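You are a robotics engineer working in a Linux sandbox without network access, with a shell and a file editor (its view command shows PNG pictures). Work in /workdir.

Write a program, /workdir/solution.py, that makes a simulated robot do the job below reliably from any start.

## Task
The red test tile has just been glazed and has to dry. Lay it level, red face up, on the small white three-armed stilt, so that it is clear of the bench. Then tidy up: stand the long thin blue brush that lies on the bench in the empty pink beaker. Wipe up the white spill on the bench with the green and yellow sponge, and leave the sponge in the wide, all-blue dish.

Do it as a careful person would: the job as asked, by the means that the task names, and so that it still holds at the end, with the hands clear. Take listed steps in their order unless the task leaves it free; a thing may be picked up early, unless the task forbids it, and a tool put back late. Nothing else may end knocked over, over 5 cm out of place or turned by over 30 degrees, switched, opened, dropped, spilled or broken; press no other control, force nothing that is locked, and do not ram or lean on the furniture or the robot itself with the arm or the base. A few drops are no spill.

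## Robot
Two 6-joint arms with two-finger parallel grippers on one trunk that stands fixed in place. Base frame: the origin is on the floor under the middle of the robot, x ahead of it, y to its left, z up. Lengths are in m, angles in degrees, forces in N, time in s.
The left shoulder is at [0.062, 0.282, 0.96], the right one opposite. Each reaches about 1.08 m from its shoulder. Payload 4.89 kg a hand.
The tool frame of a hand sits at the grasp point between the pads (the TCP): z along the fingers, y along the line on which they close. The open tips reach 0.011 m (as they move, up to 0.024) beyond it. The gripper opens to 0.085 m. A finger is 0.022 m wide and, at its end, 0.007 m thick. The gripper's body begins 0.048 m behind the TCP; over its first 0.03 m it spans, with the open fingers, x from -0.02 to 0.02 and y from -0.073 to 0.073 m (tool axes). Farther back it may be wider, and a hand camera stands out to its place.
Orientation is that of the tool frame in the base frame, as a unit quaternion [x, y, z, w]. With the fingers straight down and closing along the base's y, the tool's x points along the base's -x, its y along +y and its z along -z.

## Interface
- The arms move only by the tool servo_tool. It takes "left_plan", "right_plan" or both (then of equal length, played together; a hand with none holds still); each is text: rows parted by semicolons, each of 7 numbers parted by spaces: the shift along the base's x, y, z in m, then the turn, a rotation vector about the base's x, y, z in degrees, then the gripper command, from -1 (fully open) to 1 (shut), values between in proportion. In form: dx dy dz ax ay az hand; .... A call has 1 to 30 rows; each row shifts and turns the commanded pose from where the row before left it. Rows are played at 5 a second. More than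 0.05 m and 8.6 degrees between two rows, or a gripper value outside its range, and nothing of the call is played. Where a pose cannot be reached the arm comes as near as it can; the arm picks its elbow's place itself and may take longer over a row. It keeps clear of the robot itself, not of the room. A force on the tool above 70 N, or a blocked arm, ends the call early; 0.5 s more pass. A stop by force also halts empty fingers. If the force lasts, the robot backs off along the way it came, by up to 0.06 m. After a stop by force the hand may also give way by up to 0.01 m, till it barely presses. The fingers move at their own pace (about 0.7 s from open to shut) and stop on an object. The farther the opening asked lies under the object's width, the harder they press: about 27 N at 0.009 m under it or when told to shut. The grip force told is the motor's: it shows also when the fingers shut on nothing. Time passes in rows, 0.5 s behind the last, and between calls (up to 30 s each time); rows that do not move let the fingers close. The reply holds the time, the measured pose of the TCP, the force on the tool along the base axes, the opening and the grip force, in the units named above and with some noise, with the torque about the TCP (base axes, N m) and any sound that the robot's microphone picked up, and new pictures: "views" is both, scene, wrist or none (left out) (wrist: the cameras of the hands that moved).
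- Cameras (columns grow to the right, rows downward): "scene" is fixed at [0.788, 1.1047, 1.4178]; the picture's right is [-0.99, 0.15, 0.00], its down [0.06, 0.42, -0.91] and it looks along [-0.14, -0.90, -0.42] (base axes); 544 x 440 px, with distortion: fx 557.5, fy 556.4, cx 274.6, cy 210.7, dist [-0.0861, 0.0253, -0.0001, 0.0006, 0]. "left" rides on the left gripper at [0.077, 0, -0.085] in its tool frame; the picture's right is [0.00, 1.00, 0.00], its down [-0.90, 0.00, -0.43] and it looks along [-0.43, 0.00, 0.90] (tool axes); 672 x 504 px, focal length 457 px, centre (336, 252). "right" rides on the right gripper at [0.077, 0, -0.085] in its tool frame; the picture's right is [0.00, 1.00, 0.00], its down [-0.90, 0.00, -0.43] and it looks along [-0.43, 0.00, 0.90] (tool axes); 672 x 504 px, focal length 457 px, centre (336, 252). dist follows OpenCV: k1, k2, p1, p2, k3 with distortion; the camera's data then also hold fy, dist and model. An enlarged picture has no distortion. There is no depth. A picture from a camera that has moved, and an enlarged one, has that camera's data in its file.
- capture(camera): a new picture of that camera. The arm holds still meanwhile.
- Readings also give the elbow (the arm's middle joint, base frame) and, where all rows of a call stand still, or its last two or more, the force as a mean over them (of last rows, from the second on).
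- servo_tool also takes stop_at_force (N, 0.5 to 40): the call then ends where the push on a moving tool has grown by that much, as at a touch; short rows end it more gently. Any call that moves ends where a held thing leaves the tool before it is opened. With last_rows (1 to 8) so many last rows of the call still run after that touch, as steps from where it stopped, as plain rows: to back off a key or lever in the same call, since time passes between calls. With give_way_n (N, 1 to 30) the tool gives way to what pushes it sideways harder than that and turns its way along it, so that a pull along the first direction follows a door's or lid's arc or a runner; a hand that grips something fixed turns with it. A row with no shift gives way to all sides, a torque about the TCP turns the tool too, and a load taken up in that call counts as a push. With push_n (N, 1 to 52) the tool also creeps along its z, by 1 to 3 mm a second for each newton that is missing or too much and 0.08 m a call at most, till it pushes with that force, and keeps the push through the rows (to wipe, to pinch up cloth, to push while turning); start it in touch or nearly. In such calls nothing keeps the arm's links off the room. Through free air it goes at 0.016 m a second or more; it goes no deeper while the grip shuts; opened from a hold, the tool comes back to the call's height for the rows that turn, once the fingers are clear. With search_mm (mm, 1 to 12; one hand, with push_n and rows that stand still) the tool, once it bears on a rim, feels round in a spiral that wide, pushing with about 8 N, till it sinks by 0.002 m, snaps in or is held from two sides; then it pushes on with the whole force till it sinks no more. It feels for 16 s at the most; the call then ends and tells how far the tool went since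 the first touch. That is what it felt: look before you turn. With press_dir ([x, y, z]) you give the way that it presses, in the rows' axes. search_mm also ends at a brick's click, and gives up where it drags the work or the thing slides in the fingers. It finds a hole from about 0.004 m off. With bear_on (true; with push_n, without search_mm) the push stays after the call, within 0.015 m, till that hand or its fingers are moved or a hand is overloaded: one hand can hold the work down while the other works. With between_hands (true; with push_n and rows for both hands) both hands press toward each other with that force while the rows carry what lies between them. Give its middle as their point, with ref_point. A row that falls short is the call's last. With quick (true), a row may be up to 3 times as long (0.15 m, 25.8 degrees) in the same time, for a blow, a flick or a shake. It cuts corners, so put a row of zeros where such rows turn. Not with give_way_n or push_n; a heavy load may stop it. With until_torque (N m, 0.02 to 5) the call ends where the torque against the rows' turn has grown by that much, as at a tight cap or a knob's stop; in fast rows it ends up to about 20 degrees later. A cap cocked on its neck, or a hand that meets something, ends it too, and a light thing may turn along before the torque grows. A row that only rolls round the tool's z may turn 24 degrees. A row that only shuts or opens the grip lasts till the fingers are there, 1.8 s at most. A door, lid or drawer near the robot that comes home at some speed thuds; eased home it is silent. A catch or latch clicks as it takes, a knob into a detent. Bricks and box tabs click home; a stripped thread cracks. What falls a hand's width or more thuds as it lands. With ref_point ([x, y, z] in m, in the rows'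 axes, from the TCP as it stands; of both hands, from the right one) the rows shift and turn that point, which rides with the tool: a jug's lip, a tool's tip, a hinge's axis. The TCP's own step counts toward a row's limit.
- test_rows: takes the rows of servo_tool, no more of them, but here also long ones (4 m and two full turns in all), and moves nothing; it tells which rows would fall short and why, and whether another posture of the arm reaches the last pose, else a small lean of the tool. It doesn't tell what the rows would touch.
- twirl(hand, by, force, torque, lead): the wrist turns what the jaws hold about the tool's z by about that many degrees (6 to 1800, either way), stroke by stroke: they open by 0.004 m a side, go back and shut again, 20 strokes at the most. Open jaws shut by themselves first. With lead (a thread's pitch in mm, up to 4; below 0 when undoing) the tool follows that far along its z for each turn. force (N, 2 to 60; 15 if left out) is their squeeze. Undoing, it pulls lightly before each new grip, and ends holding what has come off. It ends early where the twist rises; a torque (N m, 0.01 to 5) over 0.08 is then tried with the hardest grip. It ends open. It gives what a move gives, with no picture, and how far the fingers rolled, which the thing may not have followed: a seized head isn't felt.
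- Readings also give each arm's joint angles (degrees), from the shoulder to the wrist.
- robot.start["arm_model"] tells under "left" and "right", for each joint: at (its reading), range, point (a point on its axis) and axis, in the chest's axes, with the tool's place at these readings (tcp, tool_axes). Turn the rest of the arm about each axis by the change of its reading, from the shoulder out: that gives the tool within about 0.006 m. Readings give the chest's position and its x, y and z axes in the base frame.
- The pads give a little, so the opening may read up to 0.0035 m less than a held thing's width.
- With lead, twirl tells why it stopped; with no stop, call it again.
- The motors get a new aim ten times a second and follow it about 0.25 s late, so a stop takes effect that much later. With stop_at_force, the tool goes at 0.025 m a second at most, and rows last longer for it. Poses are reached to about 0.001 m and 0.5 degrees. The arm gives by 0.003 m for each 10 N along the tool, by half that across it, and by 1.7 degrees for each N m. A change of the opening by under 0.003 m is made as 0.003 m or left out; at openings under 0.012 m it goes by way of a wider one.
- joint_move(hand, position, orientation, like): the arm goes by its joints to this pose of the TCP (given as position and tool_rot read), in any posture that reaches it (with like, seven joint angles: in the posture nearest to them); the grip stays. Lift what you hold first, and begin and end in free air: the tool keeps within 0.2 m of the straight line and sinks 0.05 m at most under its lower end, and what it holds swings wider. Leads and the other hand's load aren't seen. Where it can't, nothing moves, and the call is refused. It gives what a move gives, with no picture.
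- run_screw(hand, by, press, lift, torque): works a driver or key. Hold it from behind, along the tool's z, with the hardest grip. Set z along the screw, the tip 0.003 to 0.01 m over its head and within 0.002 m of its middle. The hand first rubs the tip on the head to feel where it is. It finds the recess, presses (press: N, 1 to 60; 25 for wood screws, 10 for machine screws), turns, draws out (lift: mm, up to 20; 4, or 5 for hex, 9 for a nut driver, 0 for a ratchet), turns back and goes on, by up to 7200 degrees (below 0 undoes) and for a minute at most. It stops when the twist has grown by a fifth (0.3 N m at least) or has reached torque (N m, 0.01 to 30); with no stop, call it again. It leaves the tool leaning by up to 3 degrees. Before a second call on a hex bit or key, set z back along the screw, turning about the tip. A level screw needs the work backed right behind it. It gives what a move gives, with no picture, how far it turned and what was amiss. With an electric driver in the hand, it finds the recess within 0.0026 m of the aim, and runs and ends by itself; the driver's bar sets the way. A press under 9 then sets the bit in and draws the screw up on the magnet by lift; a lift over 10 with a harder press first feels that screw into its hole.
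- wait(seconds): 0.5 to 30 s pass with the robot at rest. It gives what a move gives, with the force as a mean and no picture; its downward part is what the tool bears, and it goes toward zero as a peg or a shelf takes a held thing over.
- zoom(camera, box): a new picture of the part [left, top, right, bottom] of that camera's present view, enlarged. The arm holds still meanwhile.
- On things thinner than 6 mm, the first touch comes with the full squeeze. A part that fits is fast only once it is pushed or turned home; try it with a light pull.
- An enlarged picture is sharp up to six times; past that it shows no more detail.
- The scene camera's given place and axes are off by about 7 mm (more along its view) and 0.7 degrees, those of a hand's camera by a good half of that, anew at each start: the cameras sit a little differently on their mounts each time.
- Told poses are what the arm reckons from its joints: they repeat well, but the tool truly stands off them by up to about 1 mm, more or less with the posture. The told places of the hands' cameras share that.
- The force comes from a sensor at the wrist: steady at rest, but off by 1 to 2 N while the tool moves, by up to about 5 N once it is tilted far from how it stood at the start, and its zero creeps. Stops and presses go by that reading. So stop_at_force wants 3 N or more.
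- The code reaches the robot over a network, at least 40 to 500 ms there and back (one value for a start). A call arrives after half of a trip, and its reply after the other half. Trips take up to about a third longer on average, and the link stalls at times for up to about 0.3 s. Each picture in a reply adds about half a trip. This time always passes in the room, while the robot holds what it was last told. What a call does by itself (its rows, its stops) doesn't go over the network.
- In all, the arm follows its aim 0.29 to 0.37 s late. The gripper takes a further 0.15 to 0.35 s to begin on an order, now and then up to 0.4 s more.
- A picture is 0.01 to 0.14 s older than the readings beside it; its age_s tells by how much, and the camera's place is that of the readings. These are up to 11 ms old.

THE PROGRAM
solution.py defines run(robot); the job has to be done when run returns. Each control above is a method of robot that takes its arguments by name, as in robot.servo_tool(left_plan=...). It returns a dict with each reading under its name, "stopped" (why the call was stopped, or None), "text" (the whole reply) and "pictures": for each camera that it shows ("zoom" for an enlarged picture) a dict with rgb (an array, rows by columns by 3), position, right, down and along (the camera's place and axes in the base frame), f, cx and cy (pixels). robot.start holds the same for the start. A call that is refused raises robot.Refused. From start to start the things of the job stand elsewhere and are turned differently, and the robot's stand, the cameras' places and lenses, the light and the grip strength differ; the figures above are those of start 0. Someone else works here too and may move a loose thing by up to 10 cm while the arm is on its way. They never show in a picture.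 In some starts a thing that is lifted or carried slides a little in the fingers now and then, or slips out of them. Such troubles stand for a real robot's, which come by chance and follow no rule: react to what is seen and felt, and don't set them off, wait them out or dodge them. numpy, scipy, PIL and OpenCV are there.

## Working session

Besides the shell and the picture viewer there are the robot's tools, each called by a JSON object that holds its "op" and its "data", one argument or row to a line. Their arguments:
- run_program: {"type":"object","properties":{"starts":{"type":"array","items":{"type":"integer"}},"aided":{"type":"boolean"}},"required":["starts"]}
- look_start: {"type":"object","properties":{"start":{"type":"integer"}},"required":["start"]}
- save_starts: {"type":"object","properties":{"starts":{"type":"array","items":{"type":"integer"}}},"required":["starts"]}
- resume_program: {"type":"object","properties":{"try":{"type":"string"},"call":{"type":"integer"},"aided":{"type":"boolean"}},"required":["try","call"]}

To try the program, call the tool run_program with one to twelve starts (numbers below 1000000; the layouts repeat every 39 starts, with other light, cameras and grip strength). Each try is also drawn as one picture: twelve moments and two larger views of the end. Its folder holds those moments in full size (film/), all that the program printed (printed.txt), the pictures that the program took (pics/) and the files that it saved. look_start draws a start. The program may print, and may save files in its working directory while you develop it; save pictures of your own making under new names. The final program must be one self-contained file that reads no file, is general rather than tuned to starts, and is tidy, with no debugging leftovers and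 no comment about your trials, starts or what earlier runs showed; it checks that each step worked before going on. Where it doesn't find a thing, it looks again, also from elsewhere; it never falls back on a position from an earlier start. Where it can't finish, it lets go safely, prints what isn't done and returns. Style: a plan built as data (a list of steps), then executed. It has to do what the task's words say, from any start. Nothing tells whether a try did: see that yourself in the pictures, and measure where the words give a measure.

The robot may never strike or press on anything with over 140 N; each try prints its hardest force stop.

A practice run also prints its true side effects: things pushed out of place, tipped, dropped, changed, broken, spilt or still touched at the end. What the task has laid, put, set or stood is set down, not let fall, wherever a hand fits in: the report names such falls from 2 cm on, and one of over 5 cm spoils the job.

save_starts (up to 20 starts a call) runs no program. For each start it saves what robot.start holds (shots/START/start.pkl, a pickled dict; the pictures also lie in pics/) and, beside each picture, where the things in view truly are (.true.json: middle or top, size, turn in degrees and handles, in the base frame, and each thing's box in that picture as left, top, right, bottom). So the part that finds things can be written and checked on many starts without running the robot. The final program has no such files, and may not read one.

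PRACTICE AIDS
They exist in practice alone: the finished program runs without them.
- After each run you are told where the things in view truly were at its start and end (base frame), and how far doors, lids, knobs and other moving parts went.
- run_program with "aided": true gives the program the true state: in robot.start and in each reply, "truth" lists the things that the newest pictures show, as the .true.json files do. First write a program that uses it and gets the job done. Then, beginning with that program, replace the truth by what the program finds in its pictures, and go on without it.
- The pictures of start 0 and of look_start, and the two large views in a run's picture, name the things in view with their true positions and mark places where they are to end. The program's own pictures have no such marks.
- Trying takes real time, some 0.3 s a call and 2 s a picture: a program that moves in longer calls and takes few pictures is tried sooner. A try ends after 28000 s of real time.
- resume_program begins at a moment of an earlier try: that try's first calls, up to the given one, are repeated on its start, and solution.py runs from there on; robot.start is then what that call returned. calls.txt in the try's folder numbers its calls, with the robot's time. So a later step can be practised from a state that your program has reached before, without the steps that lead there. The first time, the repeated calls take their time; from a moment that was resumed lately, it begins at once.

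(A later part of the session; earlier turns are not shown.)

```bash
cd /workdir; cat dev/parts/30_world.py dev/parts/40_arm.py
```

```text
# ---------------------------------------------------------------- the workshop

def block(x0, x1, y0, y1, top, bottom=0.0):
    """A solid is (x, y, yaw, half length, half width, corner radius, bottom, top)."""
    return ((x0 + x1) / 2, (y0 + y1) / 2, 0, (x1 - x0) / 2, (y1 - y0) / 2, 0, bottom, top)


def post(x, y, radius, top, bottom=0.0):
    return (x, y, 0, 0, 0, radius, bottom, top)


def lever(foot, tip, y, radius):
    """A rod that leans from foot (x, height) to tip, as a stack of posts."""
    ends = line(foot, tip, 7)
    return [post((a[0] + b[0]) / 2, y, radius, b[1], a[1]) for a, b in zip(ends, ends[1:])]


# The fittings of the bench, measured from the middle of the extruder's front edge.
FITTINGS = np.array([
    # extruder
    block(0, 0.203, -0.082, 0.082, 0.006), block(0, 0.203, -0.061, 0.061, 0.12),
    block(0.01, 0.195, -0.035, 0.035, 0.215), block(0.045, 0.195, -0.03, 0.03, 0.335),
    post(0.07, 0, 0.012, 0.385), *lever((0.105, 0.29), (0.01, 0.58), -0.043, 0.02),
    # tile press
    block(-0.005, 0.195, 0.195, 0.365, 0.017), block(0.013, 0.136, 0.218, 0.342, 0.033),
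    post(0.162, 0.223, 0.015, 0.21), post(0.162, 0.337, 0.015, 0.21),
    block(0.038, 0.113, 0.23, 0.33, 0.105, 0.088), block(0.045, 0.145, 0.252, 0.308, 0.21, 0.145),
    block(0.142, 0.182, 0.205, 0.355, 0.21, 0.155), post(0.075, 0.28, 0.011, 0.26),
    *lever((0.11, 0.162), (0.025, 0.475), 0.238, 0.018),
    # banding wheel, pug mill, wedging slab with its lumps and jars, clay scraps, back board
    post(0.08, 0.55, 0.08, 0.085), post(0.08, 0.55, 0.112, 0.085, 0.05),
    block(-0.02, 0.19, -0.8, -0.223, 0.045), block(-0.03, 0.27, -0.9, -0.37, 0.35),
    block(-0.335, 0.27, 0.72, 1.2, 0.022), block(-0.3, 0.27, 0.81, 1.2, 0.14),
    post(-0.31, -0.37, 0.035, 0.06), post(-0.24, -0.47, 0.045, 0.06), block(-0.16, -0.05, -0.54, -0.42, 0.06),
    block(0.27, 0.4, -1.2, 1.2, 0.17),
])
WORK_AREA = np.array([-0.42, 0.24, -0.44, 0.75])
BENCH_TOP = block(0.25, 2, -2, 2, 0, -BENCH)
BODIES = {
    "tile": block(-0.035, 0.035, -0.025, 0.025, 0.018),
    "stilt": post(0, 0, 0.031, STILT_HEIGHT),
    "brush": block(-0.1, 0.1, -0.004, 0.004, 0.008),
    "brush standing": post(0, 0, 0.09, 0.2, 0.1),
    "beaker": post(0, 0, BEAKER_RADIUS, BEAKER_HEIGHT),
    "sponge": block(-0.045, 0.045, -0.03, 0.03, SPONGE[2]),
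    "sponge upturned": block(-0.045, 0.045, -0.03, 0.03, SPONGE[2]),
    "sponge on edge": block(-0.045, 0.045, -0.016, 0.016, SPONGE[1]),
    "dish": post(0, 0, DISH_RADIUS, DISH_HEIGHT),
    "pan": post(0, 0, 0.031, 0.022),
    "spill": post(0, 0, 0.055, 0.0005),
    "plaque": block(-0.033, 0.033, -0.033, 0.033, 0.015),
}
SEATS = {"tile": ("stilt", STILT_HEIGHT), "sponge": ("dish", DISH_FLOOR)}


def distance(points, solids):
    """From each point to the nearest of the solids; below zero inside one."""
    x, y, yaw, half_x, half_y, radius, bottom, top = np.array(solids, np.float32).T
    points = points.astype(np.float32)
    dx, dy, height = points[..., 0, None] - x, points[..., 1, None] - y, points[..., 2, None] - BENCH
    cos, sin = np.cos(np.radians(yaw)), np.sin(np.radians(yaw))
    u, v = np.abs(dx * cos + dy * sin) - half_x, np.abs(dy * cos - dx * sin) - half_y

    def beyond(a, b):
        return np.sqrt(np.maximum(a, 0) ** 2 + np.maximum(b, 0) ** 2) + np.minimum(np.maximum(a, b), 0)

    return beyond(beyond(u, v) - radius, np.maximum(bottom - height, height - top)).min(-1)


class World:
    """What is known of the bench: where the extruder stands, and where and how the loose things lie."""

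    def __init__(self):
        self.anchor = None
        self.places, self.looks = {}, {}

    def note(self, name, look, place):
        self.places[name], self.looks[name] = place, look
        if {"brush", "beaker"} <= set(self.places) and self.looks["brush"] == "brush standing":
            self.places["brush"] = self.places["beaker"]

    def shape(self, name):
        return SHAPES[self.looks[name]]

    def body(self, name):
        return BODIES[self.looks[name]]

    @property
    def area(self):
        return WORK_AREA + np.repeat(self.anchor[:2], 2)

    def over_bench(self, poses):
        return poses[..., 0] > self.area[0] + 0.06

    def seat(self, name):
        """What a thing lies on, and how high above the bench."""
        base, height = SEATS.get(name, (None, 0))
        if base in self.places and name in self.places and apart(self.places[name], self.places[base]) < 0.04:
            return base, height
        return "bench", 0.0

    def frame(self, name):
        return bench_frame(self.places[name], self.seat(name)[1])

    def is_caught(self, name):
        """Whether the thing is the sponge and has a corner squeezed under a machine."""
        rim = outline(rectangle(-SPONGE[0] / 2, SPONGE[0] / 2, SPONGE[1] / 2), 0.008, 30)[0]
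        return self.looks[name] == "sponge" and distance(located(self.frame(name), rim), self.fittings()).min() < -0.002

    def fittings(self):
        return [] if self.anchor is None else list(FITTINGS + np.pad(self.anchor[:2], (0, 6)))

    def things(self, without=()):
        return [(*place, *self.body(name)[3:]) for name, place in self.places.items() if name not in without]

    def solids(self, without=()):
        return self.fittings() + self.things(without) + ([] if "bench" in without else [BENCH_TOP])

    def clearance(self, linkage, poses, front, touching=()):
        """The free room round an arm at each pose; below zero where it can't be there.

        front holds the balls of the fingers and their load, which may meet what is in touching.
        """
        shape, poses = poses.shape[:-1], poses.reshape(-1, 6)
        slack, links = linkage.posture(poses)
        room = 0.006 + 0.002 * slack
        for parts, without in ((moved_balls(hand_frame(poses), front), touching), (links, ())):
            rows = room > -0.01
            gaps = distance(parts[rows, :, :3], self.solids(without)) - parts[rows, :, 3]
            room[rows] = np.minimum(room[rows], gaps.min(-1))
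        return room.reshape(shape)

    def beaker_margin(self, poses, front):
        """How far a hand at each pose stays from all places to which someone may move the beaker."""
        if "beaker" not in self.places:
            return np.ones(poses.shape[:-1])
        hand = moved_balls(hand_frame(poses), np.vstack([front, BODY_BALLS]))
        anywhere = post(*self.places["beaker"][:2], BEAKER_RADIUS + 0.1, BEAKER_HEIGHT)
        return (distance(hand[..., :3], [anywhere]) - hand[..., 3]).min(-1)

    def exposure(self, poses, load):
        """How bad it would be for a load to fall from each pose: its height, and more over other things."""
        if load is None:
            return np.zeros(poses.shape[:-1])
        middles = (hand_frame(poses) @ load.frame)[..., :3, 3]
        gaps = distance(middles * (1, 1, 0) + BENCH * UP, self.solids(("bench", "stilt", "dish")))
        return middles[..., 2] - BENCH + 0.1 * ramp(gaps, 0.07, 0.02)

    def route(self, linkage, start, goal, front, load):
        """Poses to go through from start to goal, on a short way that keeps its distance and a load low."""
        nodes = [start, goal]
        for end in (start, goal):
            for via in (shifted(end, 0.025 * UP), shifted(end, 0.05 * UP), shifted(end, 0.14 * UP),
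                        backed(end, 0.08), backed(end, 0.2)):
                nodes += [via, shifted(via, (-0.15, 0, 0)), np.array([*via[:3], *(start + goal - end)[3:]])]
        random = np.random.default_rng(0)
        nodes = np.vstack([nodes, shifted(line(start, goal, 120), (-0.06, 0, 0.06))
                           + random.normal(size=(120, 6)) * (0.1, 0.08, 0.06, 40, 20, 4)])
        room = self.clearance(linkage, nodes, front)
        usable = (room > 0.012) & (self.over_bench(nodes) if load else True)
        usable[:2] = True
        nodes, room = nodes[usable], room[usable]
        costs = travel_cost(nodes[:, None], nodes) + 0.05
        tried = set()
        while len(tried) < 1500:
            lengths, before = dijkstra(costs, indices=0, return_predecessors=True)
            if np.isinf(lengths[1]):
                break
            path = [1]
            while path[0]:
                path.insert(0, before[path[0]])
            untried = [leg for leg in zip(path, path[1:]) if leg not in tried]
            if not untried:
                return nodes[path[1:]]
            for a, b in untried:
                tried.add((a, b))
                leg = line(nodes[a], nodes[b], int(costs[a, b] / 0.012))
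                along = self.clearance(linkage, leg, front)
                passable = along.min() >= min(room[a], room[b], 0.012) - 0.002
                risk = (60 * np.maximum(0.04 - along, 0) + 6 * np.maximum(self.exposure(leg, load) - 0.06, 0)
                        + 20 * np.maximum(0.01 - self.beaker_margin(leg, front), 0))
                costs[a, b] *= 1 + risk.mean() if passable else np.inf
        raise Trouble("there is no free way for the arm")


def travel_cost(a, b):
    return np.linalg.norm((np.asarray(a) - b) * (1, 1, 1, 0.002, 0.004, 0.004), axis=-1)


# ---------------------------------------------------------------- moving an arm

@dataclass
class Load:
    """A held thing: its frame in the tool's, and the opening read when it was gripped."""
    name: str
    frame: np.ndarray
    width: float
    lost: bool = False


class Arm:
    def __init__(self, robot, name):
        self.robot, self.name = robot, name
        self.linkage = Linkage(1 if name == "left" else -1)
        self.opening, self.load, self.mount_error = OPEN, None, np.zeros(3)
        self.read(robot.start)

    def read(self, reply):
        """Take in a reply's readings; gives why the call was stopped, if it was."""
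        axes = Rotation.from_quat(reply[f"{self.name}_tool_rot"]).as_matrix()
        self.frame = frame(axes, reply[f"{self.name}_position"])
        self.pose = self.linkage.poses(self.frame)
        self.width = reply[f"{self.name}_grip_width"]
        self.squeeze = reply[f"{self.name}_finger_force"]
        if self.load and "left the tool" in (reply["stopped"] or ""):
            self.load.lost = True
        return reply["stopped"]

    @property
    def front(self):
        return front_balls(self.width, self.load)

    @property
    def holding(self):
        if self.load is None or self.load.lost:
            return False
        return self.squeeze > 1.5 if self.load.name == "sponge" else self.width > max(self.load.width - 0.004, 0.003)

    def play(self, poses, **options):
        frames = hand_frame(np.vstack([self.pose, poses]))
        turns = Rotation.from_matrix(frames[1:, :3, :3] @ np.swapaxes(frames[:-1, :3, :3], 1, 2))
        rows = np.column_stack([np.diff(frames[:, :3, 3], axis=0), turns.as_rotvec(degrees=True),
                                np.full(len(poses), 1 - 2 * self.opening / OPEN)])
        plan = ";".join(" ".join(f"{value:.5f}" for value in row) for row in rows)
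        try:
            return self.read(self.robot.servo_tool(**{f"{self.name}_plan": plan}, **options))
        except self.robot.Refused as refusal:
            raise Trouble(f"a move was refused ({refusal})") from refusal

    def glide(self, goal, stride, **options):
        """Go straight to a pose by so much a row; gives why the arm stopped, if it did."""
        for _ in range(20):
            way = np.abs(goal - self.pose)
            count = int(max(np.linalg.norm(way[:3]) / stride, way[3:].sum() / min(250 * stride, 8))) + 1
            stopped = self.play(line(self.pose, goal, count + 1)[1:31], **options)
            if stopped or count <= 30:
                return stopped
        return "it makes no headway"

    def move(self, goal, stride=None, **options):
        stopped = self.glide(goal, stride or (0.022 if self.load else 0.04), **options)
        if stopped or travel_cost(self.pose, goal) > 0.015:
            raise Trouble(f"the {self.name} hand did not get to its pose ({stopped or 'it fell short'})")

    def touch(self, goal, force=4, stride=0.0015):
        """Creep toward a pose till the hand meets something; tells whether it did."""
        stopped = self.glide(goal, stride, stop_at_force=force)
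        if stopped and "force" not in stopped:
            raise Trouble(f"the {self.name} hand was stopped ({stopped})")
        return bool(stopped)

    def set_opening(self, opening):
        if opening != self.opening:
            self.opening = opening
            self.play([self.pose] * 3)

    def picture(self):
        self.read(self.robot.wait(seconds=0.5))
        return self.robot.capture(camera=self.name)["pictures"][self.name]

    def view(self, of_load=False):
        picture = self.picture()
        in_the_way = moved_balls(self.frame, finger_balls(self.width) if of_load else self.front)
        return View(picture, self.frame[:3, :3] @ self.mount_error, in_the_way)


def front_balls(opening, load=None):
    """Balls that fill the fingers and what they hold, in the tool frame."""
    carried = [moved_balls(load.frame, LOAD_BALLS[load.name])] if load else []
    return np.vstack([finger_balls(opening), *carried])
```

```bash
cd /workdir; cat dev/parts/50_choose.py
```

```text
# ---------------------------------------------------------------- choosing grips and viewpoints

@dataclass
class Handling:
    """How a thing is gripped: the openings before, on and asked of it, and the tips' height."""
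    approach: float
    width: float
    asked: float
    top: float
    tip_height: float
    yaws: tuple
    pitches: tuple
    along: tuple = (0,)
    rolls: tuple = (0,)
    cost: float = 0.0


TILE_PITCHES = (0, -10, 10, -20, 20, -30, 30)
HANDLINGS = {
    "tile": [Handling(0.070, TILE[1], 0, TILE[2], 0.0012, (0, 180), TILE_PITCHES),
             Handling(OPEN, TILE[0], 0, TILE[2], 0.0012, (90, 270), TILE_PITCHES, cost=0.006)],
    "brush": [Handling(0.026, 0.007, 0, 0.007, 0.0006, (0, 180), TILE_PITCHES, (0.036, 0.026), (0, -7, 7)),
              Handling(0.02, 0.007, 0, 0.007, 0.0004, (0, 180), TILE_PITCHES, (0, -0.03, -0.055, -0.076, 0.05),
                       (0, -7, 7, -13, 13), cost=0.01)],
    "sponge": [Handling(0.078, 0.046, 0.040, SPONGE[2], 0.010, (0, 180), tuple(range(-40, 41, 10)), (0, -0.01, 0.01))],
}


@dataclass
class Grip:
    """A tool frame in the frame of the thing that it grips."""
    handling: Handling
    frame: np.ndarray
    cost: float

    @property
    def standoff(self):
        """How far the hand is drawn back when its tips are just clear of the thing."""
        return (self.handling.top - self.handling.tip_height + 0.016) / -self.frame[2, 2]


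def grips_on(name):
    """The ways to grip a thing, with the pads' bearing part where it is meant to be."""
    grips = []
    for handling in HANDLINGS[name]:
        pad = pad_points(handling.width)
        for yaw, pitch, roll, along in grid(handling.yaws, handling.pitches, handling.rolls, handling.along):
            tool = hand_frame((0, 0, 0, yaw, pitch, roll))
            tool[2, 3] = handling.tip_height - located(tool, tip_corners(handling.width))[:, 2].min()
            points = located(tool, pad)
            tool[:2, 3] = (along, 0) - points[points[:, 2] < handling.top, :2].mean(0)
            cost = (handling.cost + 0.001 * abs(roll) + 0.3 * abs(along - handling.along[0])
                    + 0.0001 * abs(pitch) + 0.008 * (pitch / max(handling.pitches)) ** 2)
            grips.append(Grip(handling, tool, cost))
    return grips


@dataclass
class Goal:
    """The frames at which a thing may be put on a base, and how far the hand comes down and draws back."""
    frames: np.ndarray
    base: str
    hover: float
    retreat: float = 0.05


YAWS = np.arange(-180, 180, 15)
TIGHT_ROOM, LEAST_ROOM, AMPLE_ROOM = 0.003, 0.005, 0.025


def goal_at(base, place):
    """Where the thing that belongs on or in base has to get, given the base's place."""
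    places = grid(place[:1], place[1:2], YAWS)
    if base == "beaker":
        lean = frame(turn(1, -70), (-0.014, 0, 0.002)) @ frame(turn(0, (0, -25, 25)))
        standing = lean @ frame(origin=(BRUSH_LENGTH / 2, 0, -BRUSH_RADIUS))
        return Goal((bench_frame(places, BEAKER_FLOOR)[:, None] @ standing).reshape(-1, 4, 4), base, 0.125, 0.14)
    height, hover = {"stilt": (STILT_HEIGHT, 0.015), "dish": (DISH_FLOOR, 0.035)}.get(base, (0, 0.02))
    return Goal(bench_frame(places, height), base, hover)


def room_to_grip(world, arm, name, grip):
    """The pose for a grip, and the free room on the way in to it."""
    pose = arm.linkage.poses(world.frame(name) @ grip.frame)
    way = line(pose, backed(pose, grip.standoff + 0.015), 4)
    front = finger_balls(grip.handling.approach)
    return pose, world.clearance(arm.linkage, way, front, (name, world.seat(name)[0], "bench", "spill")).min()


def room_to_put(world, arm, load, goal):
    """The poses that put a load at a goal's frames, and the free room on the way down to each."""
    poses = arm.linkage.poses(goal.frames @ np.linalg.inv(load.frame))
    ways = np.stack([shifted(poses, share * goal.hover * UP) for share in (0, 0.5, 1)]
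                    + [backed(poses, share * goal.retreat) for share in (0.5, 1)], 1)
    front = np.vstack([front_balls(load.width, load), finger_balls(load.width + 0.025)])
    room = world.clearance(arm.linkage, ways, front, (load.name, goal.base, "bench", "spill")).min(1)
    if goal.base == "beaker":
        room = np.minimum(room, 2 * (poses[:, 2] - BENCH - BEAKER_HEIGHT - 0.008))
    return poses, room


def best_grip(world, arms, name, goals):
    """The arm and grip with the most room, both where the thing lies and at all its goals."""
    if world.is_caught(name) or world.looks[name] == "sponge on edge":
        return None
    options = [(room_to_grip(world, arm, name, grip), arm, grip) for arm in arms for grip in grips_on(name)]
    options = [(min(room, AMPLE_ROOM), grip.cost + 0.004 * travel_cost(pose, arm.pose), arm, grip)
               for (pose, room), arm, grip in options if room > LEAST_ROOM]
    best, best_merit = None, -np.inf
    for room, cost, arm, grip in sorted(options, key=lambda option: option[1] - option[0]):
        if room - cost <= best_merit:
            break
        load = Load(name, np.linalg.inv(grip.frame), grip.handling.width)
        room = min([room] + [room_to_put(world, arm, load, goal)[1].max() for goal in goals])
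        if room > LEAST_ROOM and room - cost > best_merit:
            best, best_merit = (arm, grip), room - cost
    return best


def pinches_on(body, opening, roll_cost):
    """Rough holds that do for drawing a soft thing along the bench: tool frames in its frame, and their costs.

    The tips are down at the bench, so that the thing can't roll out under them.
    """
    skews, pitches, rolls, alongs, asides, ends = grid(
        np.arange(-45, 46, 7.5), np.arange(-60, 61, 7.5), np.arange(-18, 19, 6),
        (0, -0.01, 0.01, -0.02, 0.02, -0.03, 0.03), (0, -0.007, 0.007), (0, 180)).T
    tools = hand_frame(np.column_stack([np.zeros((len(skews), 3)), skews + ends, pitches, rolls]))
    tips = np.vstack([tip_corners(width) for width in (opening, 0.06, 0.04, 0.02)])
    tools[:, 2, 3] = 0.002 - located(tools, tips)[..., 2].min(1)
    pads = located(tools, pad_points(0.03)[::7])
    bearing = pads[..., 2:] < body[-1]
    tools[:, :2, 3] = np.column_stack([alongs, asides]) - (pads[..., :2] * bearing).sum(1) / bearing.sum(1)
    fingers = moved_balls(frame(origin=BENCH * UP) @ tools, finger_balls(opening))
    gaps = (distance(fingers[..., :3], [body]) - fingers[..., 3]).min(1)
    costs = (0.00025 * np.abs(skews) + 0.0001 * np.abs(pitches) + roll_cost * np.abs(rolls)
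             + 0.2 * np.abs(asides) + 15 * alongs ** 2 + np.maximum(0.003 - gaps, 0))
    return tools[gaps > -0.002], costs[gaps > -0.002]


def ways_out(world, name):
    """Shifts that take a thing along the bench into the open, the best first."""
    place = world.places[name]
    lengths, bearings = grid(np.arange(0.12, 0.33, 0.04), np.arange(110, 251, 5)).T
    shifts = lengths[:, None] * turn(2, bearings)[..., 0]
    lying = moved_balls(bench_frame(place), LOAD_BALLS[name])
    swept = lying[:, :3] + np.linspace(0.15, 1, 10)[:, None, None, None] * shifts[:, None]
    gaps = (np.minimum(distance(swept, world.fittings()) + 0.012, distance(swept, world.things((name,))) - 0.012)
            - lying[:, 3]).min(-1)
    merits = np.minimum(gaps[-1], 0.06) + 3 * np.minimum(gaps.min(0), 0.02) - 0.1 * apart(place + shifts, (0.6, -0.1))
    return [shifts[i] for i in np.argsort(-merits) if gaps[:, i].min() > min(0, gaps[0].max() - 0.004)]


def best_pull(world, arms, name):
    """An arm, its opening and its poses for drawing a soft thing out: before the pinch, at it and at the end."""
    def room_at(arm, opening, poses):
        return world.clearance(arm.linkage, poses, finger_balls(opening), (name, "bench", "spill"))

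    options = []
    for opening in (OPEN, 0.07):
        tools, costs = pinches_on(world.body(name), opening, 0.0012 if world.is_caught(name) else 0.0004)
        for arm in arms:
            poses = arm.linkage.poses(world.frame(name) @ tools)
            entries = backed(poses, (world.body(name)[-1] + 0.008) / -tools[:, 2, 2, None])
            room = np.full(len(poses), 0.015)
            for share in (0, 0.5, 1):
                rows = room > TIGHT_ROOM
                room[rows] = np.minimum(room[rows], room_at(arm, opening, (poses + share * (entries - poses))[rows]))
            merits = 2.5 * room - costs - 0.002 * travel_cost(poses, arm.pose)
            options += [(merits[i], room[i], arm, opening, entries[i], poses[i])
                        for i in np.flatnonzero(room > TIGHT_ROOM)]
    shifts = ways_out(world, name)
    for _, room, arm, opening, entry, pose in sorted(options, key=lambda option: -option[0])[:100]:
        for shift in shifts:
            if room_at(arm, opening, line(pose, shifted(pose, shift), 16)).min() > max(0.75 * room, TIGHT_ROOM):
                return arm, opening, entry, pose, shifted(pose, shift)
    raise Trouble(f"the {name} is out of reach")


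def best_nudge(world, arms, name):
    """An arm, and the poses between which its shut fingers push over the sponge that stands on edge."""
    options = []
    for side, yaw, pitch in grid((1, -1), YAWS[::3], (0, -20, 20)):
        landed = moved_balls(world.frame(name) @ frame(origin=(0, -side * 0.055, 0)), LOAD_BALLS[name])
        gap = (distance(landed[:, :3], world.solids((name, "bench", "spill"))) - landed[:, 3]).min()
        way = hand_frame([(0, side * y, 0.045, yaw, pitch, 0) for y in np.linspace(0.04, -0.035, 5)])
        for arm in arms:
            poses = arm.linkage.poses(world.frame(name) @ way @ frame(origin=(0, 0, -tip_reach(0))))
            room = min(world.clearance(arm.linkage, poses, finger_balls(0), (name,)).min(), gap, AMPLE_ROOM)
            if room > LEAST_ROOM:
                options.append((room + 0.02 * side - 0.004 * travel_cost(poses[0], arm.pose), arm, poses[0], poses[-1]))
    return max(options, key=lambda option: option[0])[1:] if options else None


def open_place(world, name, near):
    """A place on the bench for a thing, near a point and well clear of everything else."""
    x0, x1, y0, y1 = world.area
    places = grid(np.arange(x0 + 0.13, x1, 0.02), np.arange(y0, y1, 0.02), (0,))
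    gaps = distance(places + BENCH * UP, world.solids((name, "bench")))
    return places[np.argmax(np.minimum(gaps, BODIES[name][3] + 0.055) - 0.15 * apart(places, near))]


def best_viewpoint(world, arm, points, reach, subject=None, near=None, attitudes=None, unlike=()):
    """The pose from which an arm's camera sees points best from about reach away, and its merit.

    The pose keeps close to near, if given, and looks from another side than the eyes in unlike.
    """
    if attitudes is None:
        attitudes = grid(YAWS[::2], (-25, -10, 5, 20, 35), (0,))
    aims = grid((6, 15, 24), (0, -12, 12, -24, 24) if arm.load else (0,), reach * np.array([0.8, 1, 1.25, 1.6][0 if arm.load else 1:]))
    targets = CAMERA_AT + (turn(1, -aims[:, 0]) @ turn(0, aims[:, 1]))[..., 2] * aims[:, 2:]
    axes = hand_frame(np.pad(attitudes, ((0, 0), (3, 0))))[:, None, :3, :3]
    frames = frame(axes, points.mean(0) - (axes @ targets[..., None])[..., 0]).reshape(-1, 4, 4)
    poses = arm.linkage.poses(frames)
    room = world.clearance(arm.linkage, poses, arm.front)
    usable = (room > 0.012) & (world.over_bench(poses) if arm.load else True)
    if not usable.any():
        return None, -np.inf
    frames, poses, room = frames[usable], poses[usable], room[usable]
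    rays = located(np.linalg.inv(frames), points) - CAMERA_AT
    right, down, along = np.moveaxis(rays @ CAMERA_AXES, -1, 0)
    seen = (np.abs(right) < 0.68 * along) & (np.abs(down) < 0.5 * along)
    front = arm.front[:, :3] - CAMERA_AT
    passing = dot(front, front) - (rays @ front.T) ** 2 / dot(rays, rays)[..., None]
    seen &= (passing > (1.2 * arm.front[:, 3]) ** 2).all(-1)
    eyes = located(frames, CAMERA_AT[None])
    solids = world.solids((subject, "bench", "spill"))
    seen &= np.all([distance(points + share * (eyes - points), solids) > 0.003
                    for share in (0.05, 0.12, 0.2, 0.3, 0.4, 0.5, 0.6, 0.75)], 0)
    sights = eyes[:, 0] - points.mean(0)
    lengths = np.linalg.norm(sights, axis=1)
    merit = (2.5 * seen.mean(1) + 4 * np.minimum(room, 0.05) - 0.25 * lengths / reach + 0.6 * sights[:, 2] / lengths
             - (0.4 * travel_cost(poses, arm.pose) if near is None else 0.6 * travel_cost(poses, near)))
    merit -= 3 * world.exposure(poses, arm.load) + 4 * np.maximum(0.01 - world.beaker_margin(poses, arm.front), 0)
    for eye in unlike:
        earlier = (eye - points.mean(0)) / np.linalg.norm(eye - points.mean(0))
        merit -= 0.5 * ramp(sights @ earlier / lengths, 0.75, 1)
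    return poses[np.argmax(merit)], merit.max()


def wiping_way(world, arm, stain, overshoot):
    """Poses that take the held sponge to and fro over the stained points, and their free room."""
    options = []
    for yaw in YAWS:
        turned = bench_frame((*stain.mean(0)[:2], yaw))
        local = located(np.linalg.inv(turned), stain)[:, :2]
        inset = np.array(SPONGE[:2]) / 2 - (overshoot, 0.03 + overshoot / 2)
        low, high = local.min(0) + inset, local.max(0) - inset
        low, high = np.minimum(low, (low + high) / 2), np.maximum(high, (low + high) / 2)
        lanes = np.linspace(low[0], high[0], int((high[0] - low[0]) / 0.03) + 2)
        corners = [(x, y, 0) for x in lanes for y in (low[1], high[1], low[1])]
        poses = arm.linkage.poses(turned @ frame(origin=corners) @ np.linalg.inv(arm.load.frame))
        way = np.vstack([line(a, b, 4) for a, b in zip(poses, poses[1:])])
        room = world.clearance(arm.linkage, way, arm.front, ("bench", "spill")).min()
        options.append((min(room, 0.04) - 0.02 * travel_cost(poses[0], arm.pose), poses, room))
    return max(options, key=lambda option: option[0])[1:]
```

```bash
cd /workdir; cat dev/parts/60_worker.py
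```

```text
# ---------------------------------------------------------------- the work

JOB_THINGS = ("tile", "stilt", "brush", "beaker", "sponge", "dish", "spill")
BYSTANDERS = ("pan", "plaque")


def disc(place, radius, cell, height=0.0):
    """Points that fill a level disc round a place."""
    span = np.arange(-radius, radius + cell / 2, cell)
    points = grid(span + place[0], span + place[1], (BENCH + height,))
    return points[apart(points, place) <= radius]


def some(points, count=17):
    return points[np.linspace(0, len(points) - 1, count).astype(int)]


class Worker:
    def __init__(self, robot):
        self.robot, self.world, self.lookout = robot, World(), Lookout(robot)
        self.arms = self.left, self.right = Arm(robot, "left"), Arm(robot, "right")
        self.finished, self.last_seen = set(), np.zeros(3)
        self.stain, self.whiteness = None, None

    # ---- getting about

    def go(self, arm, pose):
        """Take a hand to a pose. Close to the beaker it goes in short steps, with a glance before each."""
        if travel_cost(arm.pose, pose) > 0.002:
            for via in self.world.route(arm.linkage, arm.pose, pose, arm.front, arm.load):
                leg = line(arm.pose, via, int(travel_cost(arm.pose, via) / 0.05) + 2)
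                for index in np.flatnonzero(self.world.beaker_margin(leg[1:], arm.front) < 0.02):
                    if index:
                        arm.move(leg[index])
                    if self.beaker_has_moved():
                        raise Trouble("the beaker has been moved")
                arm.move(via)

    def park(self, arm):
        self.go(arm, np.array([0.38, 0.47 * arm.linkage.side, 1.25, 0, 0, 0]))

    def travel(self, arm, pose):
        """Take one hand to a pose, with the other out of its way."""
        if self.lookout.sighting is None:
            self.beaker_has_moved()
        self.park(self.right if arm is self.left else self.left)
        self.go(arm, pose)

    # ---- looking

    def beaker_has_moved(self):
        """Glance at the beaker with the fixed camera, and note its place."""
        before = self.world.places.get("beaker")
        if before is None:
            return False
        self.world.note("beaker", "beaker", self.lookout.follow(before))
        return apart(self.world.places["beaker"], before) > 0

    def get_bearings(self):
        """Calibrate the hand cameras and find the extruder, which tells where all fittings are."""
        for arm, y in ((self.left, 0.14), (self.right, -0.14)):
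            pictures = [self.robot.start["pictures"][arm.name]]
            self.travel(arm, np.array([0.48, y, 1.24, 0, 0, 0]))
            arm.mount_error = mount_error(pictures + [arm.picture()], arm.frame)
        shape = SHAPES["extruder"]
        for arm, y, yaw in ((self.right, -0.13, 0), (self.right, -0.3, 15), (self.left, 0.05, -15)):
            self.travel(arm, np.array([0.5, y, 1.22, yaw, 15, 0]))
            place, score = find(shape, arm.view(), (0.5, 1.3, -0.5, 0.2), seeds=4)
            if score > shape.enough:
                break
        else:
            raise Trouble("the bench's machines are not to be seen")
        for _ in range(2):
            ahead = min(place[0] - 0.24, self.right.pose[0] + 0.16)
            self.travel(self.right, np.array([ahead, place[1], 1.14, 0, 15, 0]))
            closer, score = find(shape, self.right.view(), around(place, 0.3), seeds=4)
            place = closer if score > shape.enough else place
        self.world.anchor = place

    def view_of(self, points, reach, arms=None, **options):
        """A view of some points, by that one of the arms which can see them best."""
        arms = arms or [arm for arm in self.arms if arm.load] or self.arms
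        options = [(*best_viewpoint(self.world, arm, some(points), reach, **options), arm) for arm in arms]
        pose, _, arm = max(options, key=lambda option: option[1])
        if pose is None:
            raise Trouble("no hand can get a view")
        self.travel(arm, pose)
        return arm.view()

    def view_from_near(self, arm, points, near, **options):
        """A view by an arm that stays close to the pose that it is to work from."""
        level = arm.load and arm.load.name != "brush"
        attitudes = near[3:] + grid((0, -20, 20), (0,) if level else (0, -15, 15, -30, 30, -45, 45), (0,))
        return self.view_of(points, 0.2, [arm], near=near, attitudes=attitudes, **options)

    def outline_of(self, name):
        """The points that a camera has to see to find a thing."""
        return located(self.world.frame(name), np.vstack([probe.less for probe in self.world.shape(name).probes]))

    def spot(self, view, name, area):
        """Note where a thing is if it shows in a view, even in part; tells whether it does."""
        shape, view = self.world.shape(name), view.lowered(self.world.seat(name)[1])
        look, place, score = recognise(name, view, area)
        near, fit = refit(shape, view, self.world.places[name])
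        share = view.match(shape.probes, bench_frame(near))[1]
        if fit > shape.enough * max(share, 0.55) and not score > max(fit, shape.enough):
            look, place = self.world.looks[name], near
        elif score <= shape.enough:
            return False
        self.world.note(name, look, place)
        return True

    def survey(self, wanted, everywhere=False):
        """Look over the bench patch by patch, and then again from elsewhere, till all wanted is found."""
        if self.world.anchor is None:
            self.get_bearings()
        x0, x1, y0, y1 = self.world.area
        patches = grid(np.linspace(x0, x1, 5)[1::2], np.linspace(y0, y1, 9)[1::2], (0,))
        order = patches[:, 1] + 0.1 * patches[:, 0] if everywhere else apart(patches, self.last_seen)
        eyes = [[] for _ in patches]
        scores = {name: SHAPES[name].enough for name in (*wanted, *BYSTANDERS) if name not in self.world.places}
        for index in np.tile(np.argsort(order), 3):
            if all(name in self.world.places for name in wanted) and (all(eyes) or not everywhere):
                return
            points = disc(patches[index], 0.17, 0.04, 0.01)
            view = self.view_of(points[distance(points, self.world.fittings()) > 0.005], 0.42, unlike=eyes[index])
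            eyes[index].append(view.eye)
            for name in scores:
                look, place, score = recognise(name, view, self.world.area)
                if score > scores[name]:
                    self.world.note(name, look, place)
                    scores[name] = score
        missing = [name for name in wanted if name not in self.world.places]
        if missing:
            raise Trouble(f"the {' and the '.join(missing)} can't be found")

    def forget(self, name):
        self.last_seen = self.world.places.pop(name)

    def locate(self, name, view, arm=None):
        """Bring a thing's place up to date from a view, else from round about; tells how far it was off."""
        before = self.world.places[name]
        area, unseen, eyes = around(before, 0.22), disc(before, 0.13, 0.03), [view.eye]
        for other in set(self.world.places) - self.finished - {name, "spill"}:
            if self.world.looks[other] in SHAPES and apart(self.world.places[other], before) < 0.2:
                self.spot(view, other, area)
        while not self.spot(view, name, area):
            if len(eyes) > 3:
                self.forget(name)
                raise Trouble(f"the {name} is no longer where it was")
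            if arm and arm.load:
                view = self.view_from_near(arm, unseen, arm.pose, subject=name, unlike=eyes)
            else:
                view = self.view_of(unseen, 0.33, subject=name, unlike=eyes)
            eyes.append(view.eye)
        print("locate", name, len(eyes), (self.world.places[name] - before).round(4))
        return float(apart(self.world.places[name], before)) if len(eyes) == 1 else np.inf

    def look_at(self, name, reach=0.25):
        return self.view_of(self.outline_of(name), reach, subject=name)

    def recheck(self, name):
        return self.locate(name, self.look_at(name))

    # ---- taking hold

    def hold(self, name, bases):
        """The arm that holds a thing in such a way that it can take it to each of the bases."""
        looked = False
        for _ in range(9):
            self.survey(bases)
            for arm in self.arms:
                if arm.load and arm.load.name == name:
                    return arm
            self.survey([name])
            choice = best_grip(self.world, self.arms, name, [goal_at(base, self.world.places[base]) for base in bases])
            if choice:
                self.pick(name, *choice)
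            elif looked:
                self.bring_closer(name, (0.6, self.world.places[bases[-1]][1] / 3))
            else:
                self.recheck(bases[-1])
                self.recheck(name)
                looked = True
        raise Trouble(f"no good grip on the {name} was found")

    def bring_closer(self, name, near):
        """Get a thing to an open place that both arms reach: lifted there, or else drawn out."""
        goal = goal_at("bench", open_place(self.world, name, near))
        choice = best_grip(self.world, self.arms, name, [goal])
        if choice:
            if self.pick(name, *choice):
                self.lower(choice[0], goal)
        elif name == "sponge":
            nudge = self.world.looks[name] == "sponge on edge" and best_nudge(self.world, self.arms, name)
            if nudge:
                self.push_over(*nudge)
            else:
                self.draw_out(name)
            self.recheck(name)
        else:
            raise Trouble(f"the {name} is out of reach")

    def draw_out(self, name):
        """Pinch the sponge low down and draw it along the bench into the open.

        If it is caught, a firm grip and a short tug free it first; a firm grip would roll it over on a longer way.
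        """
        arm, _, entry, _, _ = best_pull(self.world, self.arms, name)
        if self.locate(name, self.view_from_near(arm, self.outline_of(name), entry, subject=name)) > 0.02:
            return
        arm, opening, entry, pose, end = best_pull(self.world, [arm], name)
        arm.set_opening(opening)
        self.travel(arm, entry)
        if arm.touch(pose, force=10, stride=0.004) and arm.pose[2] > pose[2] + 0.006:
            raise Trouble(f"the fingers met something on their way to the {name}")
        stopped = None
        if self.world.is_caught(name):
            arm.set_opening(0.016)
            stopped = arm.glide(pose + (end - pose) * 0.07 / apart(pose, end), 0.005)
        if not stopped:
            arm.set_opening(1.35 * self.world.body(name)[4])
            arm.glide(end, 0.008)
        self.world.places[name] = self.world.places[name] + (*(arm.pose - pose)[:2], 0)
        arm.set_opening(opening)
        arm.move(shifted(arm.pose, (entry - pose)[:3]), stride=0.008)
        arm.set_opening(OPEN)

    def push_over(self, arm, start, end):
        arm.set_opening(0)
        self.travel(arm, shifted(start, 0.035 * UP))
        if not arm.touch(start, stride=0.004):
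            arm.touch(end, force=8, stride=0.004)
        arm.move(shifted(arm.pose, 0.05 * UP), stride=0.012)
        arm.set_opening(OPEN)

    def pick(self, name, arm, grip):
        """Grip a thing and lift it; False if it turns out to lie elsewhere, so that the grip is to be chosen anew."""
        handling = grip.handling
        pose, room = room_to_grip(self.world, arm, name, grip)
        arm.set_opening(OPEN)
        for close in (False, True):
            hover = backed(pose, grip.standoff)
            if close:
                arm.set_opening(handling.approach)
                self.travel(arm, hover)
            view = arm.view() if close else self.view_from_near(arm, self.outline_of(name), hover, subject=name)
            moved, earlier = self.locate(name, view), pose
            pose, room = room_to_grip(self.world, arm, name, grip)
            if moved > 0.015 or abs(pose[3] - earlier[3]) > 12 or room < TIGHT_ROOM or self.world.is_caught(name):
                return False
        arm.move(backed(pose, grip.standoff))
        self.reach_down(arm, pose, name)
        arm.set_opening(handling.asked)
        arm.load = Load(name, np.linalg.inv(arm.frame) @ self.world.frame(name), handling.width)
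        self.forget(name)
        if not arm.holding or abs(arm.width - handling.width) > (0.012 if handling.asked else 0.0045):
            arm.load = None
            raise Trouble(f"the fingers missed the {name}")
        arm.move(shifted(arm.pose, 0.025 * UP), stride=0.005)
        self.check_load(arm)
        return True

    def reach_down(self, arm, pose, name):
        """Bring the open fingers round a thing; for a thin one, they feel for the bench first."""
        tips = located(hand_frame(pose), tip_corners(arm.opening))[:, 2].min() - BENCH
        thin = tips < 0.008
        stop = shifted(pose, (0.004 - tips) * UP) if thin else pose
        if arm.touch(stop, stride=0.004):
            if arm.pose[2] > max(pose[2], stop[2]) + 0.003:
                raise Trouble(f"the fingers met something on their way to the {name}")
            pose = shifted(arm.pose, max(tips, 0.001) * UP) if thin else arm.pose
        elif thin and arm.touch(shifted(pose, -(tips + 0.003) * UP), stride=0.001):
            print("felt", name, round(arm.pose[2] + tips - pose[2], 4))
            pose[2] = np.clip(arm.pose[2] + tips, pose[2] - 0.0015, pose[2] + 0.002)
        arm.move(pose, stride=0.003)

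    def check_load(self, arm):
        """Make sure that the load is still held, and see how it sits in the fingers now."""
        load, view = arm.load, arm.view(of_load=True)
        if not arm.holding:
            raise Trouble(f"the {load.name} has slipped out")
        shape, held = self.world.shape(load.name), arm.frame @ load.frame
        pads = arm.frame @ frame(origin=(0, 0, tip_reach(arm.width) - 0.004))
        seen, score = fit_in_space(shape, [view], held, pads, (0.002, 0, 0.002, 0, 3, 0))
        before, share = view.match(shape.probes, held[None])
        print("load", load.name, arm.width, arm.squeeze, before.round(2), share.round(2), round(score, 2), (pose_of(np.linalg.inv(pads) @ seen @ np.linalg.inv(held) @ pads @ hand_frame(np.zeros(6)))[[0, 2, 4]] * (1000, 1000, 1)).round(1))

    # ---- putting down

    def pose_for(self, arm, goal):
        poses, room = room_to_put(self.world, arm, arm.load, goal)
        if room.max() < TIGHT_ROOM:
            raise Trouble(f"the {arm.load.name} can't be put down as it is held")
        merit = np.minimum(room, AMPLE_ROOM) - 0.02 * travel_cost(poses, arm.pose)
        return poses[np.argmax(merit - (room < min(room.max(), 0.012)))]

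    def put(self, name, base):
        """Take a thing to its base, which is looked at once more just before it is set down."""
        arm = self.hold(name, [base])
        for _ in range(4):
            goal = goal_at(base, self.world.places[base])
            hover = shifted(self.pose_for(arm, goal), goal.hover * UP)
            if self.locate(base, self.view_from_near(arm, self.outline_of(base), hover, subject=base), arm) < 0.02:
                return self.lower(arm, goal_at(base, self.world.places[base]))
        raise Trouble(f"the {base} is not seen in the same place twice")

    def lower(self, arm, goal):
        """Set the load down by touch, let go and draw back."""
        name = arm.load.name
        self.travel(arm, shifted(self.pose_for(arm, goal), goal.hover * UP))
        self.check_load(arm)
        pose = self.pose_for(arm, goal)
        arm.move(shifted(pose, goal.hover * UP))
        if goal.base == "beaker" and self.beaker_has_moved():
            raise Trouble("the beaker has been moved")
        blocked = arm.touch(shifted(pose, 0.01 * UP), stride=0.005)
        met = blocked or arm.touch(shifted(pose, -0.004 * UP), force=3, stride=0.001)
        print("lower", name, blocked, met, round(arm.pose[2] - pose[2], 4))
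        if blocked or (goal.base == "stilt" and not met) or (goal.base == "beaker" and self.beaker_has_moved()):
            arm.move(shifted(pose, goal.hover * UP), stride=0.01)
            raise Trouble(f"the {name} did not come down on the {goal.base} as it should")
        place = place_of(arm.frame @ arm.load.frame)
        arm.set_opening(0.075 if name == "sponge" else min(arm.width + 0.022, OPEN))
        arm.load = None
        self.world.note(name, "brush standing" if goal.base == "beaker" else self.world.looks[name], place)
        arm.move(backed(arm.pose, goal.retreat), stride=0.012)
        arm.set_opening(OPEN)

    def free_hands(self):
        """After trouble: draw the hands back, set down what they still hold, and open them."""
        for arm in self.arms:
            arm.read(self.robot.wait(seconds=0.5))
            if arm.holding:
                arm.glide(shifted(arm.pose, 0.02 * UP), 0.005)
                self.lower(arm, goal_at("bench", open_place(self.world, arm.load.name, arm.pose)))
            else:
                if arm.load:
                    self.last_seen, arm.load = arm.pose, None
                arm.set_opening(min(arm.width + 0.02, OPEN))
                if arm.pose[2] < BENCH + 0.1:
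                    arm.glide(backed(arm.pose, 0.05), 0.01)
                arm.set_opening(OPEN)

    # ---- wiping

    def see_stain(self):
        """Look at the whole of the spill's place, and note the points that are white."""
        unseen = disc(self.world.places["spill"], 0.075, 0.002)
        unseen = unseen[distance(unseen, self.world.solids(("spill", "bench"))) > 0.01]
        count, stain, eyes = len(unseen), [], []
        while len(unseen) > 0.03 * count and len(eyes) < 4:
            loaded = [arm for arm in self.arms if arm.load]
            view = (self.view_from_near(loaded[0], unseen, loaded[0].pose, unlike=eyes) if loaded
                    else self.view_of(unseen, 0.28, unlike=eyes))
            eyes.append(view.eye)
            white = np.min([view.sample("white", unseen + 0.0015 * way) for way in circle(1, 0, 4)[1]], 0)
            if self.whiteness is None:
                self.whiteness = np.nanpercentile(white, 85)
            stain.append(unseen[white > 0.55 * self.whiteness])
            unseen = unseen[np.isnan(white)]
        self.stain = np.vstack(stain)
        print("stain", len(self.stain), len(unseen), count, len(eyes), self.whiteness)

    def wipe(self, name, base):
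        """Press the sponge on the bench and take it to and fro over what is still white."""
        self.survey([base])
        if self.stain is None:
            self.see_stain()
        arm = self.hold(name, [base, "dish"])
        for overshoot in (0.02, 0.01, 0.0):
            way, room = wiping_way(self.world, arm, self.stain, overshoot)
            if room > LEAST_ROOM:
                break
        else:
            raise Trouble("there is no room to wipe")
        self.travel(arm, shifted(way[0], 0.02 * UP))
        self.check_load(arm)
        arm.touch(shifted(way[0], -0.006 * UP), force=6)
        sunk = arm.pose[2] - way[0, 2]
        print("wipe", round(sunk, 4), len(way))
        for pose in way[1:]:
            arm.move(shifted(pose, sunk * UP), stride=0.012)
        arm.move(shifted(arm.pose, 0.03 * UP), stride=0.008)

    # ---- checking the results

    def rests_level(self, name, base):
        """Seen from two sides, the tile is level, clear of the bench and over the stilt's middle."""
        views = [self.look_at(name, 0.18)]
        self.locate(name, views[0])
        views.append(self.view_of(self.outline_of(name), 0.18, subject=name, unlike=[views[0].eye]))
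        guess = self.world.frame(name)
        seen, score = fit_in_space(SHAPES[name], views, guess, guess, (0.002, 0.002, 0.002, 2, 2, 2))
        height, off = seen[2, 3] - BENCH, apart(seen[:3, 3], self.world.places[base])
        tilt = np.degrees(np.arccos(min(seen[2, 2], 1)))
        print("level", round(score, 2), round(height, 4), round(off, 4), round(tilt, 1))
        return score > 0.4 and height > 0.002 and tilt < 8 and off < 0.012

    def stands_in(self, name, base):
        """Seen from above, the blue handle shows in the mouth of the beaker."""
        view = self.look_at(base)
        self.locate(base, view)
        mouth = disc(self.world.places[base], BEAKER_RADIUS - 0.005, 0.001, BEAKER_HEIGHT)
        blue = np.sum(view.sample("blue", mouth) > 0.3)
        print("blue", blue)
        if blue > 40:
            return True
        self.forget(name)
        return False

    def is_clean(self, name, base):
        self.see_stain()
        return len(self.stain) < 5

    def lies_in(self, name, base):
        view = self.look_at(name)
        self.locate(name, view)
        self.spot(view, base, around(self.world.places[base], 0.2))
        print("in dish", apart(self.world.places[name], self.world.places[base]))
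        return apart(self.world.places[name], self.world.places[base]) < 0.02


# ---------------------------------------------------------------- the plan

@dataclass
class Step:
    aim: str
    action: callable
    check: callable
    things: tuple
    attempts: int = 8


PLAN = [
    Step("lay the tile level on the stilt", Worker.put, Worker.rests_level, ("tile", "stilt")),
    Step("stand the brush in the beaker", Worker.put, Worker.stands_in, ("brush", "beaker")),
    Step("wipe up the spill", Worker.wipe, Worker.is_clean, ("sponge", "spill")),
    Step("leave the sponge in the dish", Worker.put, Worker.lies_in, ("sponge", "dish")),
]


def attempt(action, *arguments):
    """Run an action; gives whether it went without trouble, and its result."""
    try:
        return True, action(*arguments)
    except Trouble as trouble:
        print(f"Trouble: {trouble}.")
        return False, None


def carry_out(worker, step):
    """Work at a step till its check confirms it; tells whether it did."""
    worker.finished -= set(step.things)
    for _ in range(step.attempts):
        smooth, _ = attempt(step.action, worker, *step.things)
        if smooth:
            smooth, confirmed = attempt(step.check, worker, *step.things)
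            if confirmed:
                return True
        if not smooth:
            attempt(worker.free_hands)
    attempt(worker.free_hands)
    return False


def run(robot):
    worker = Worker(robot)
    attempt(worker.survey, JOB_THINGS, True)
    for step in PLAN:
        if not carry_out(worker, step):
            print(f"Not done: {step.aim}.")
        elif step.action is Worker.put:
            worker.finished |= set(step.things)
    for arm in worker.arms:
        attempt(worker.park, arm)
```

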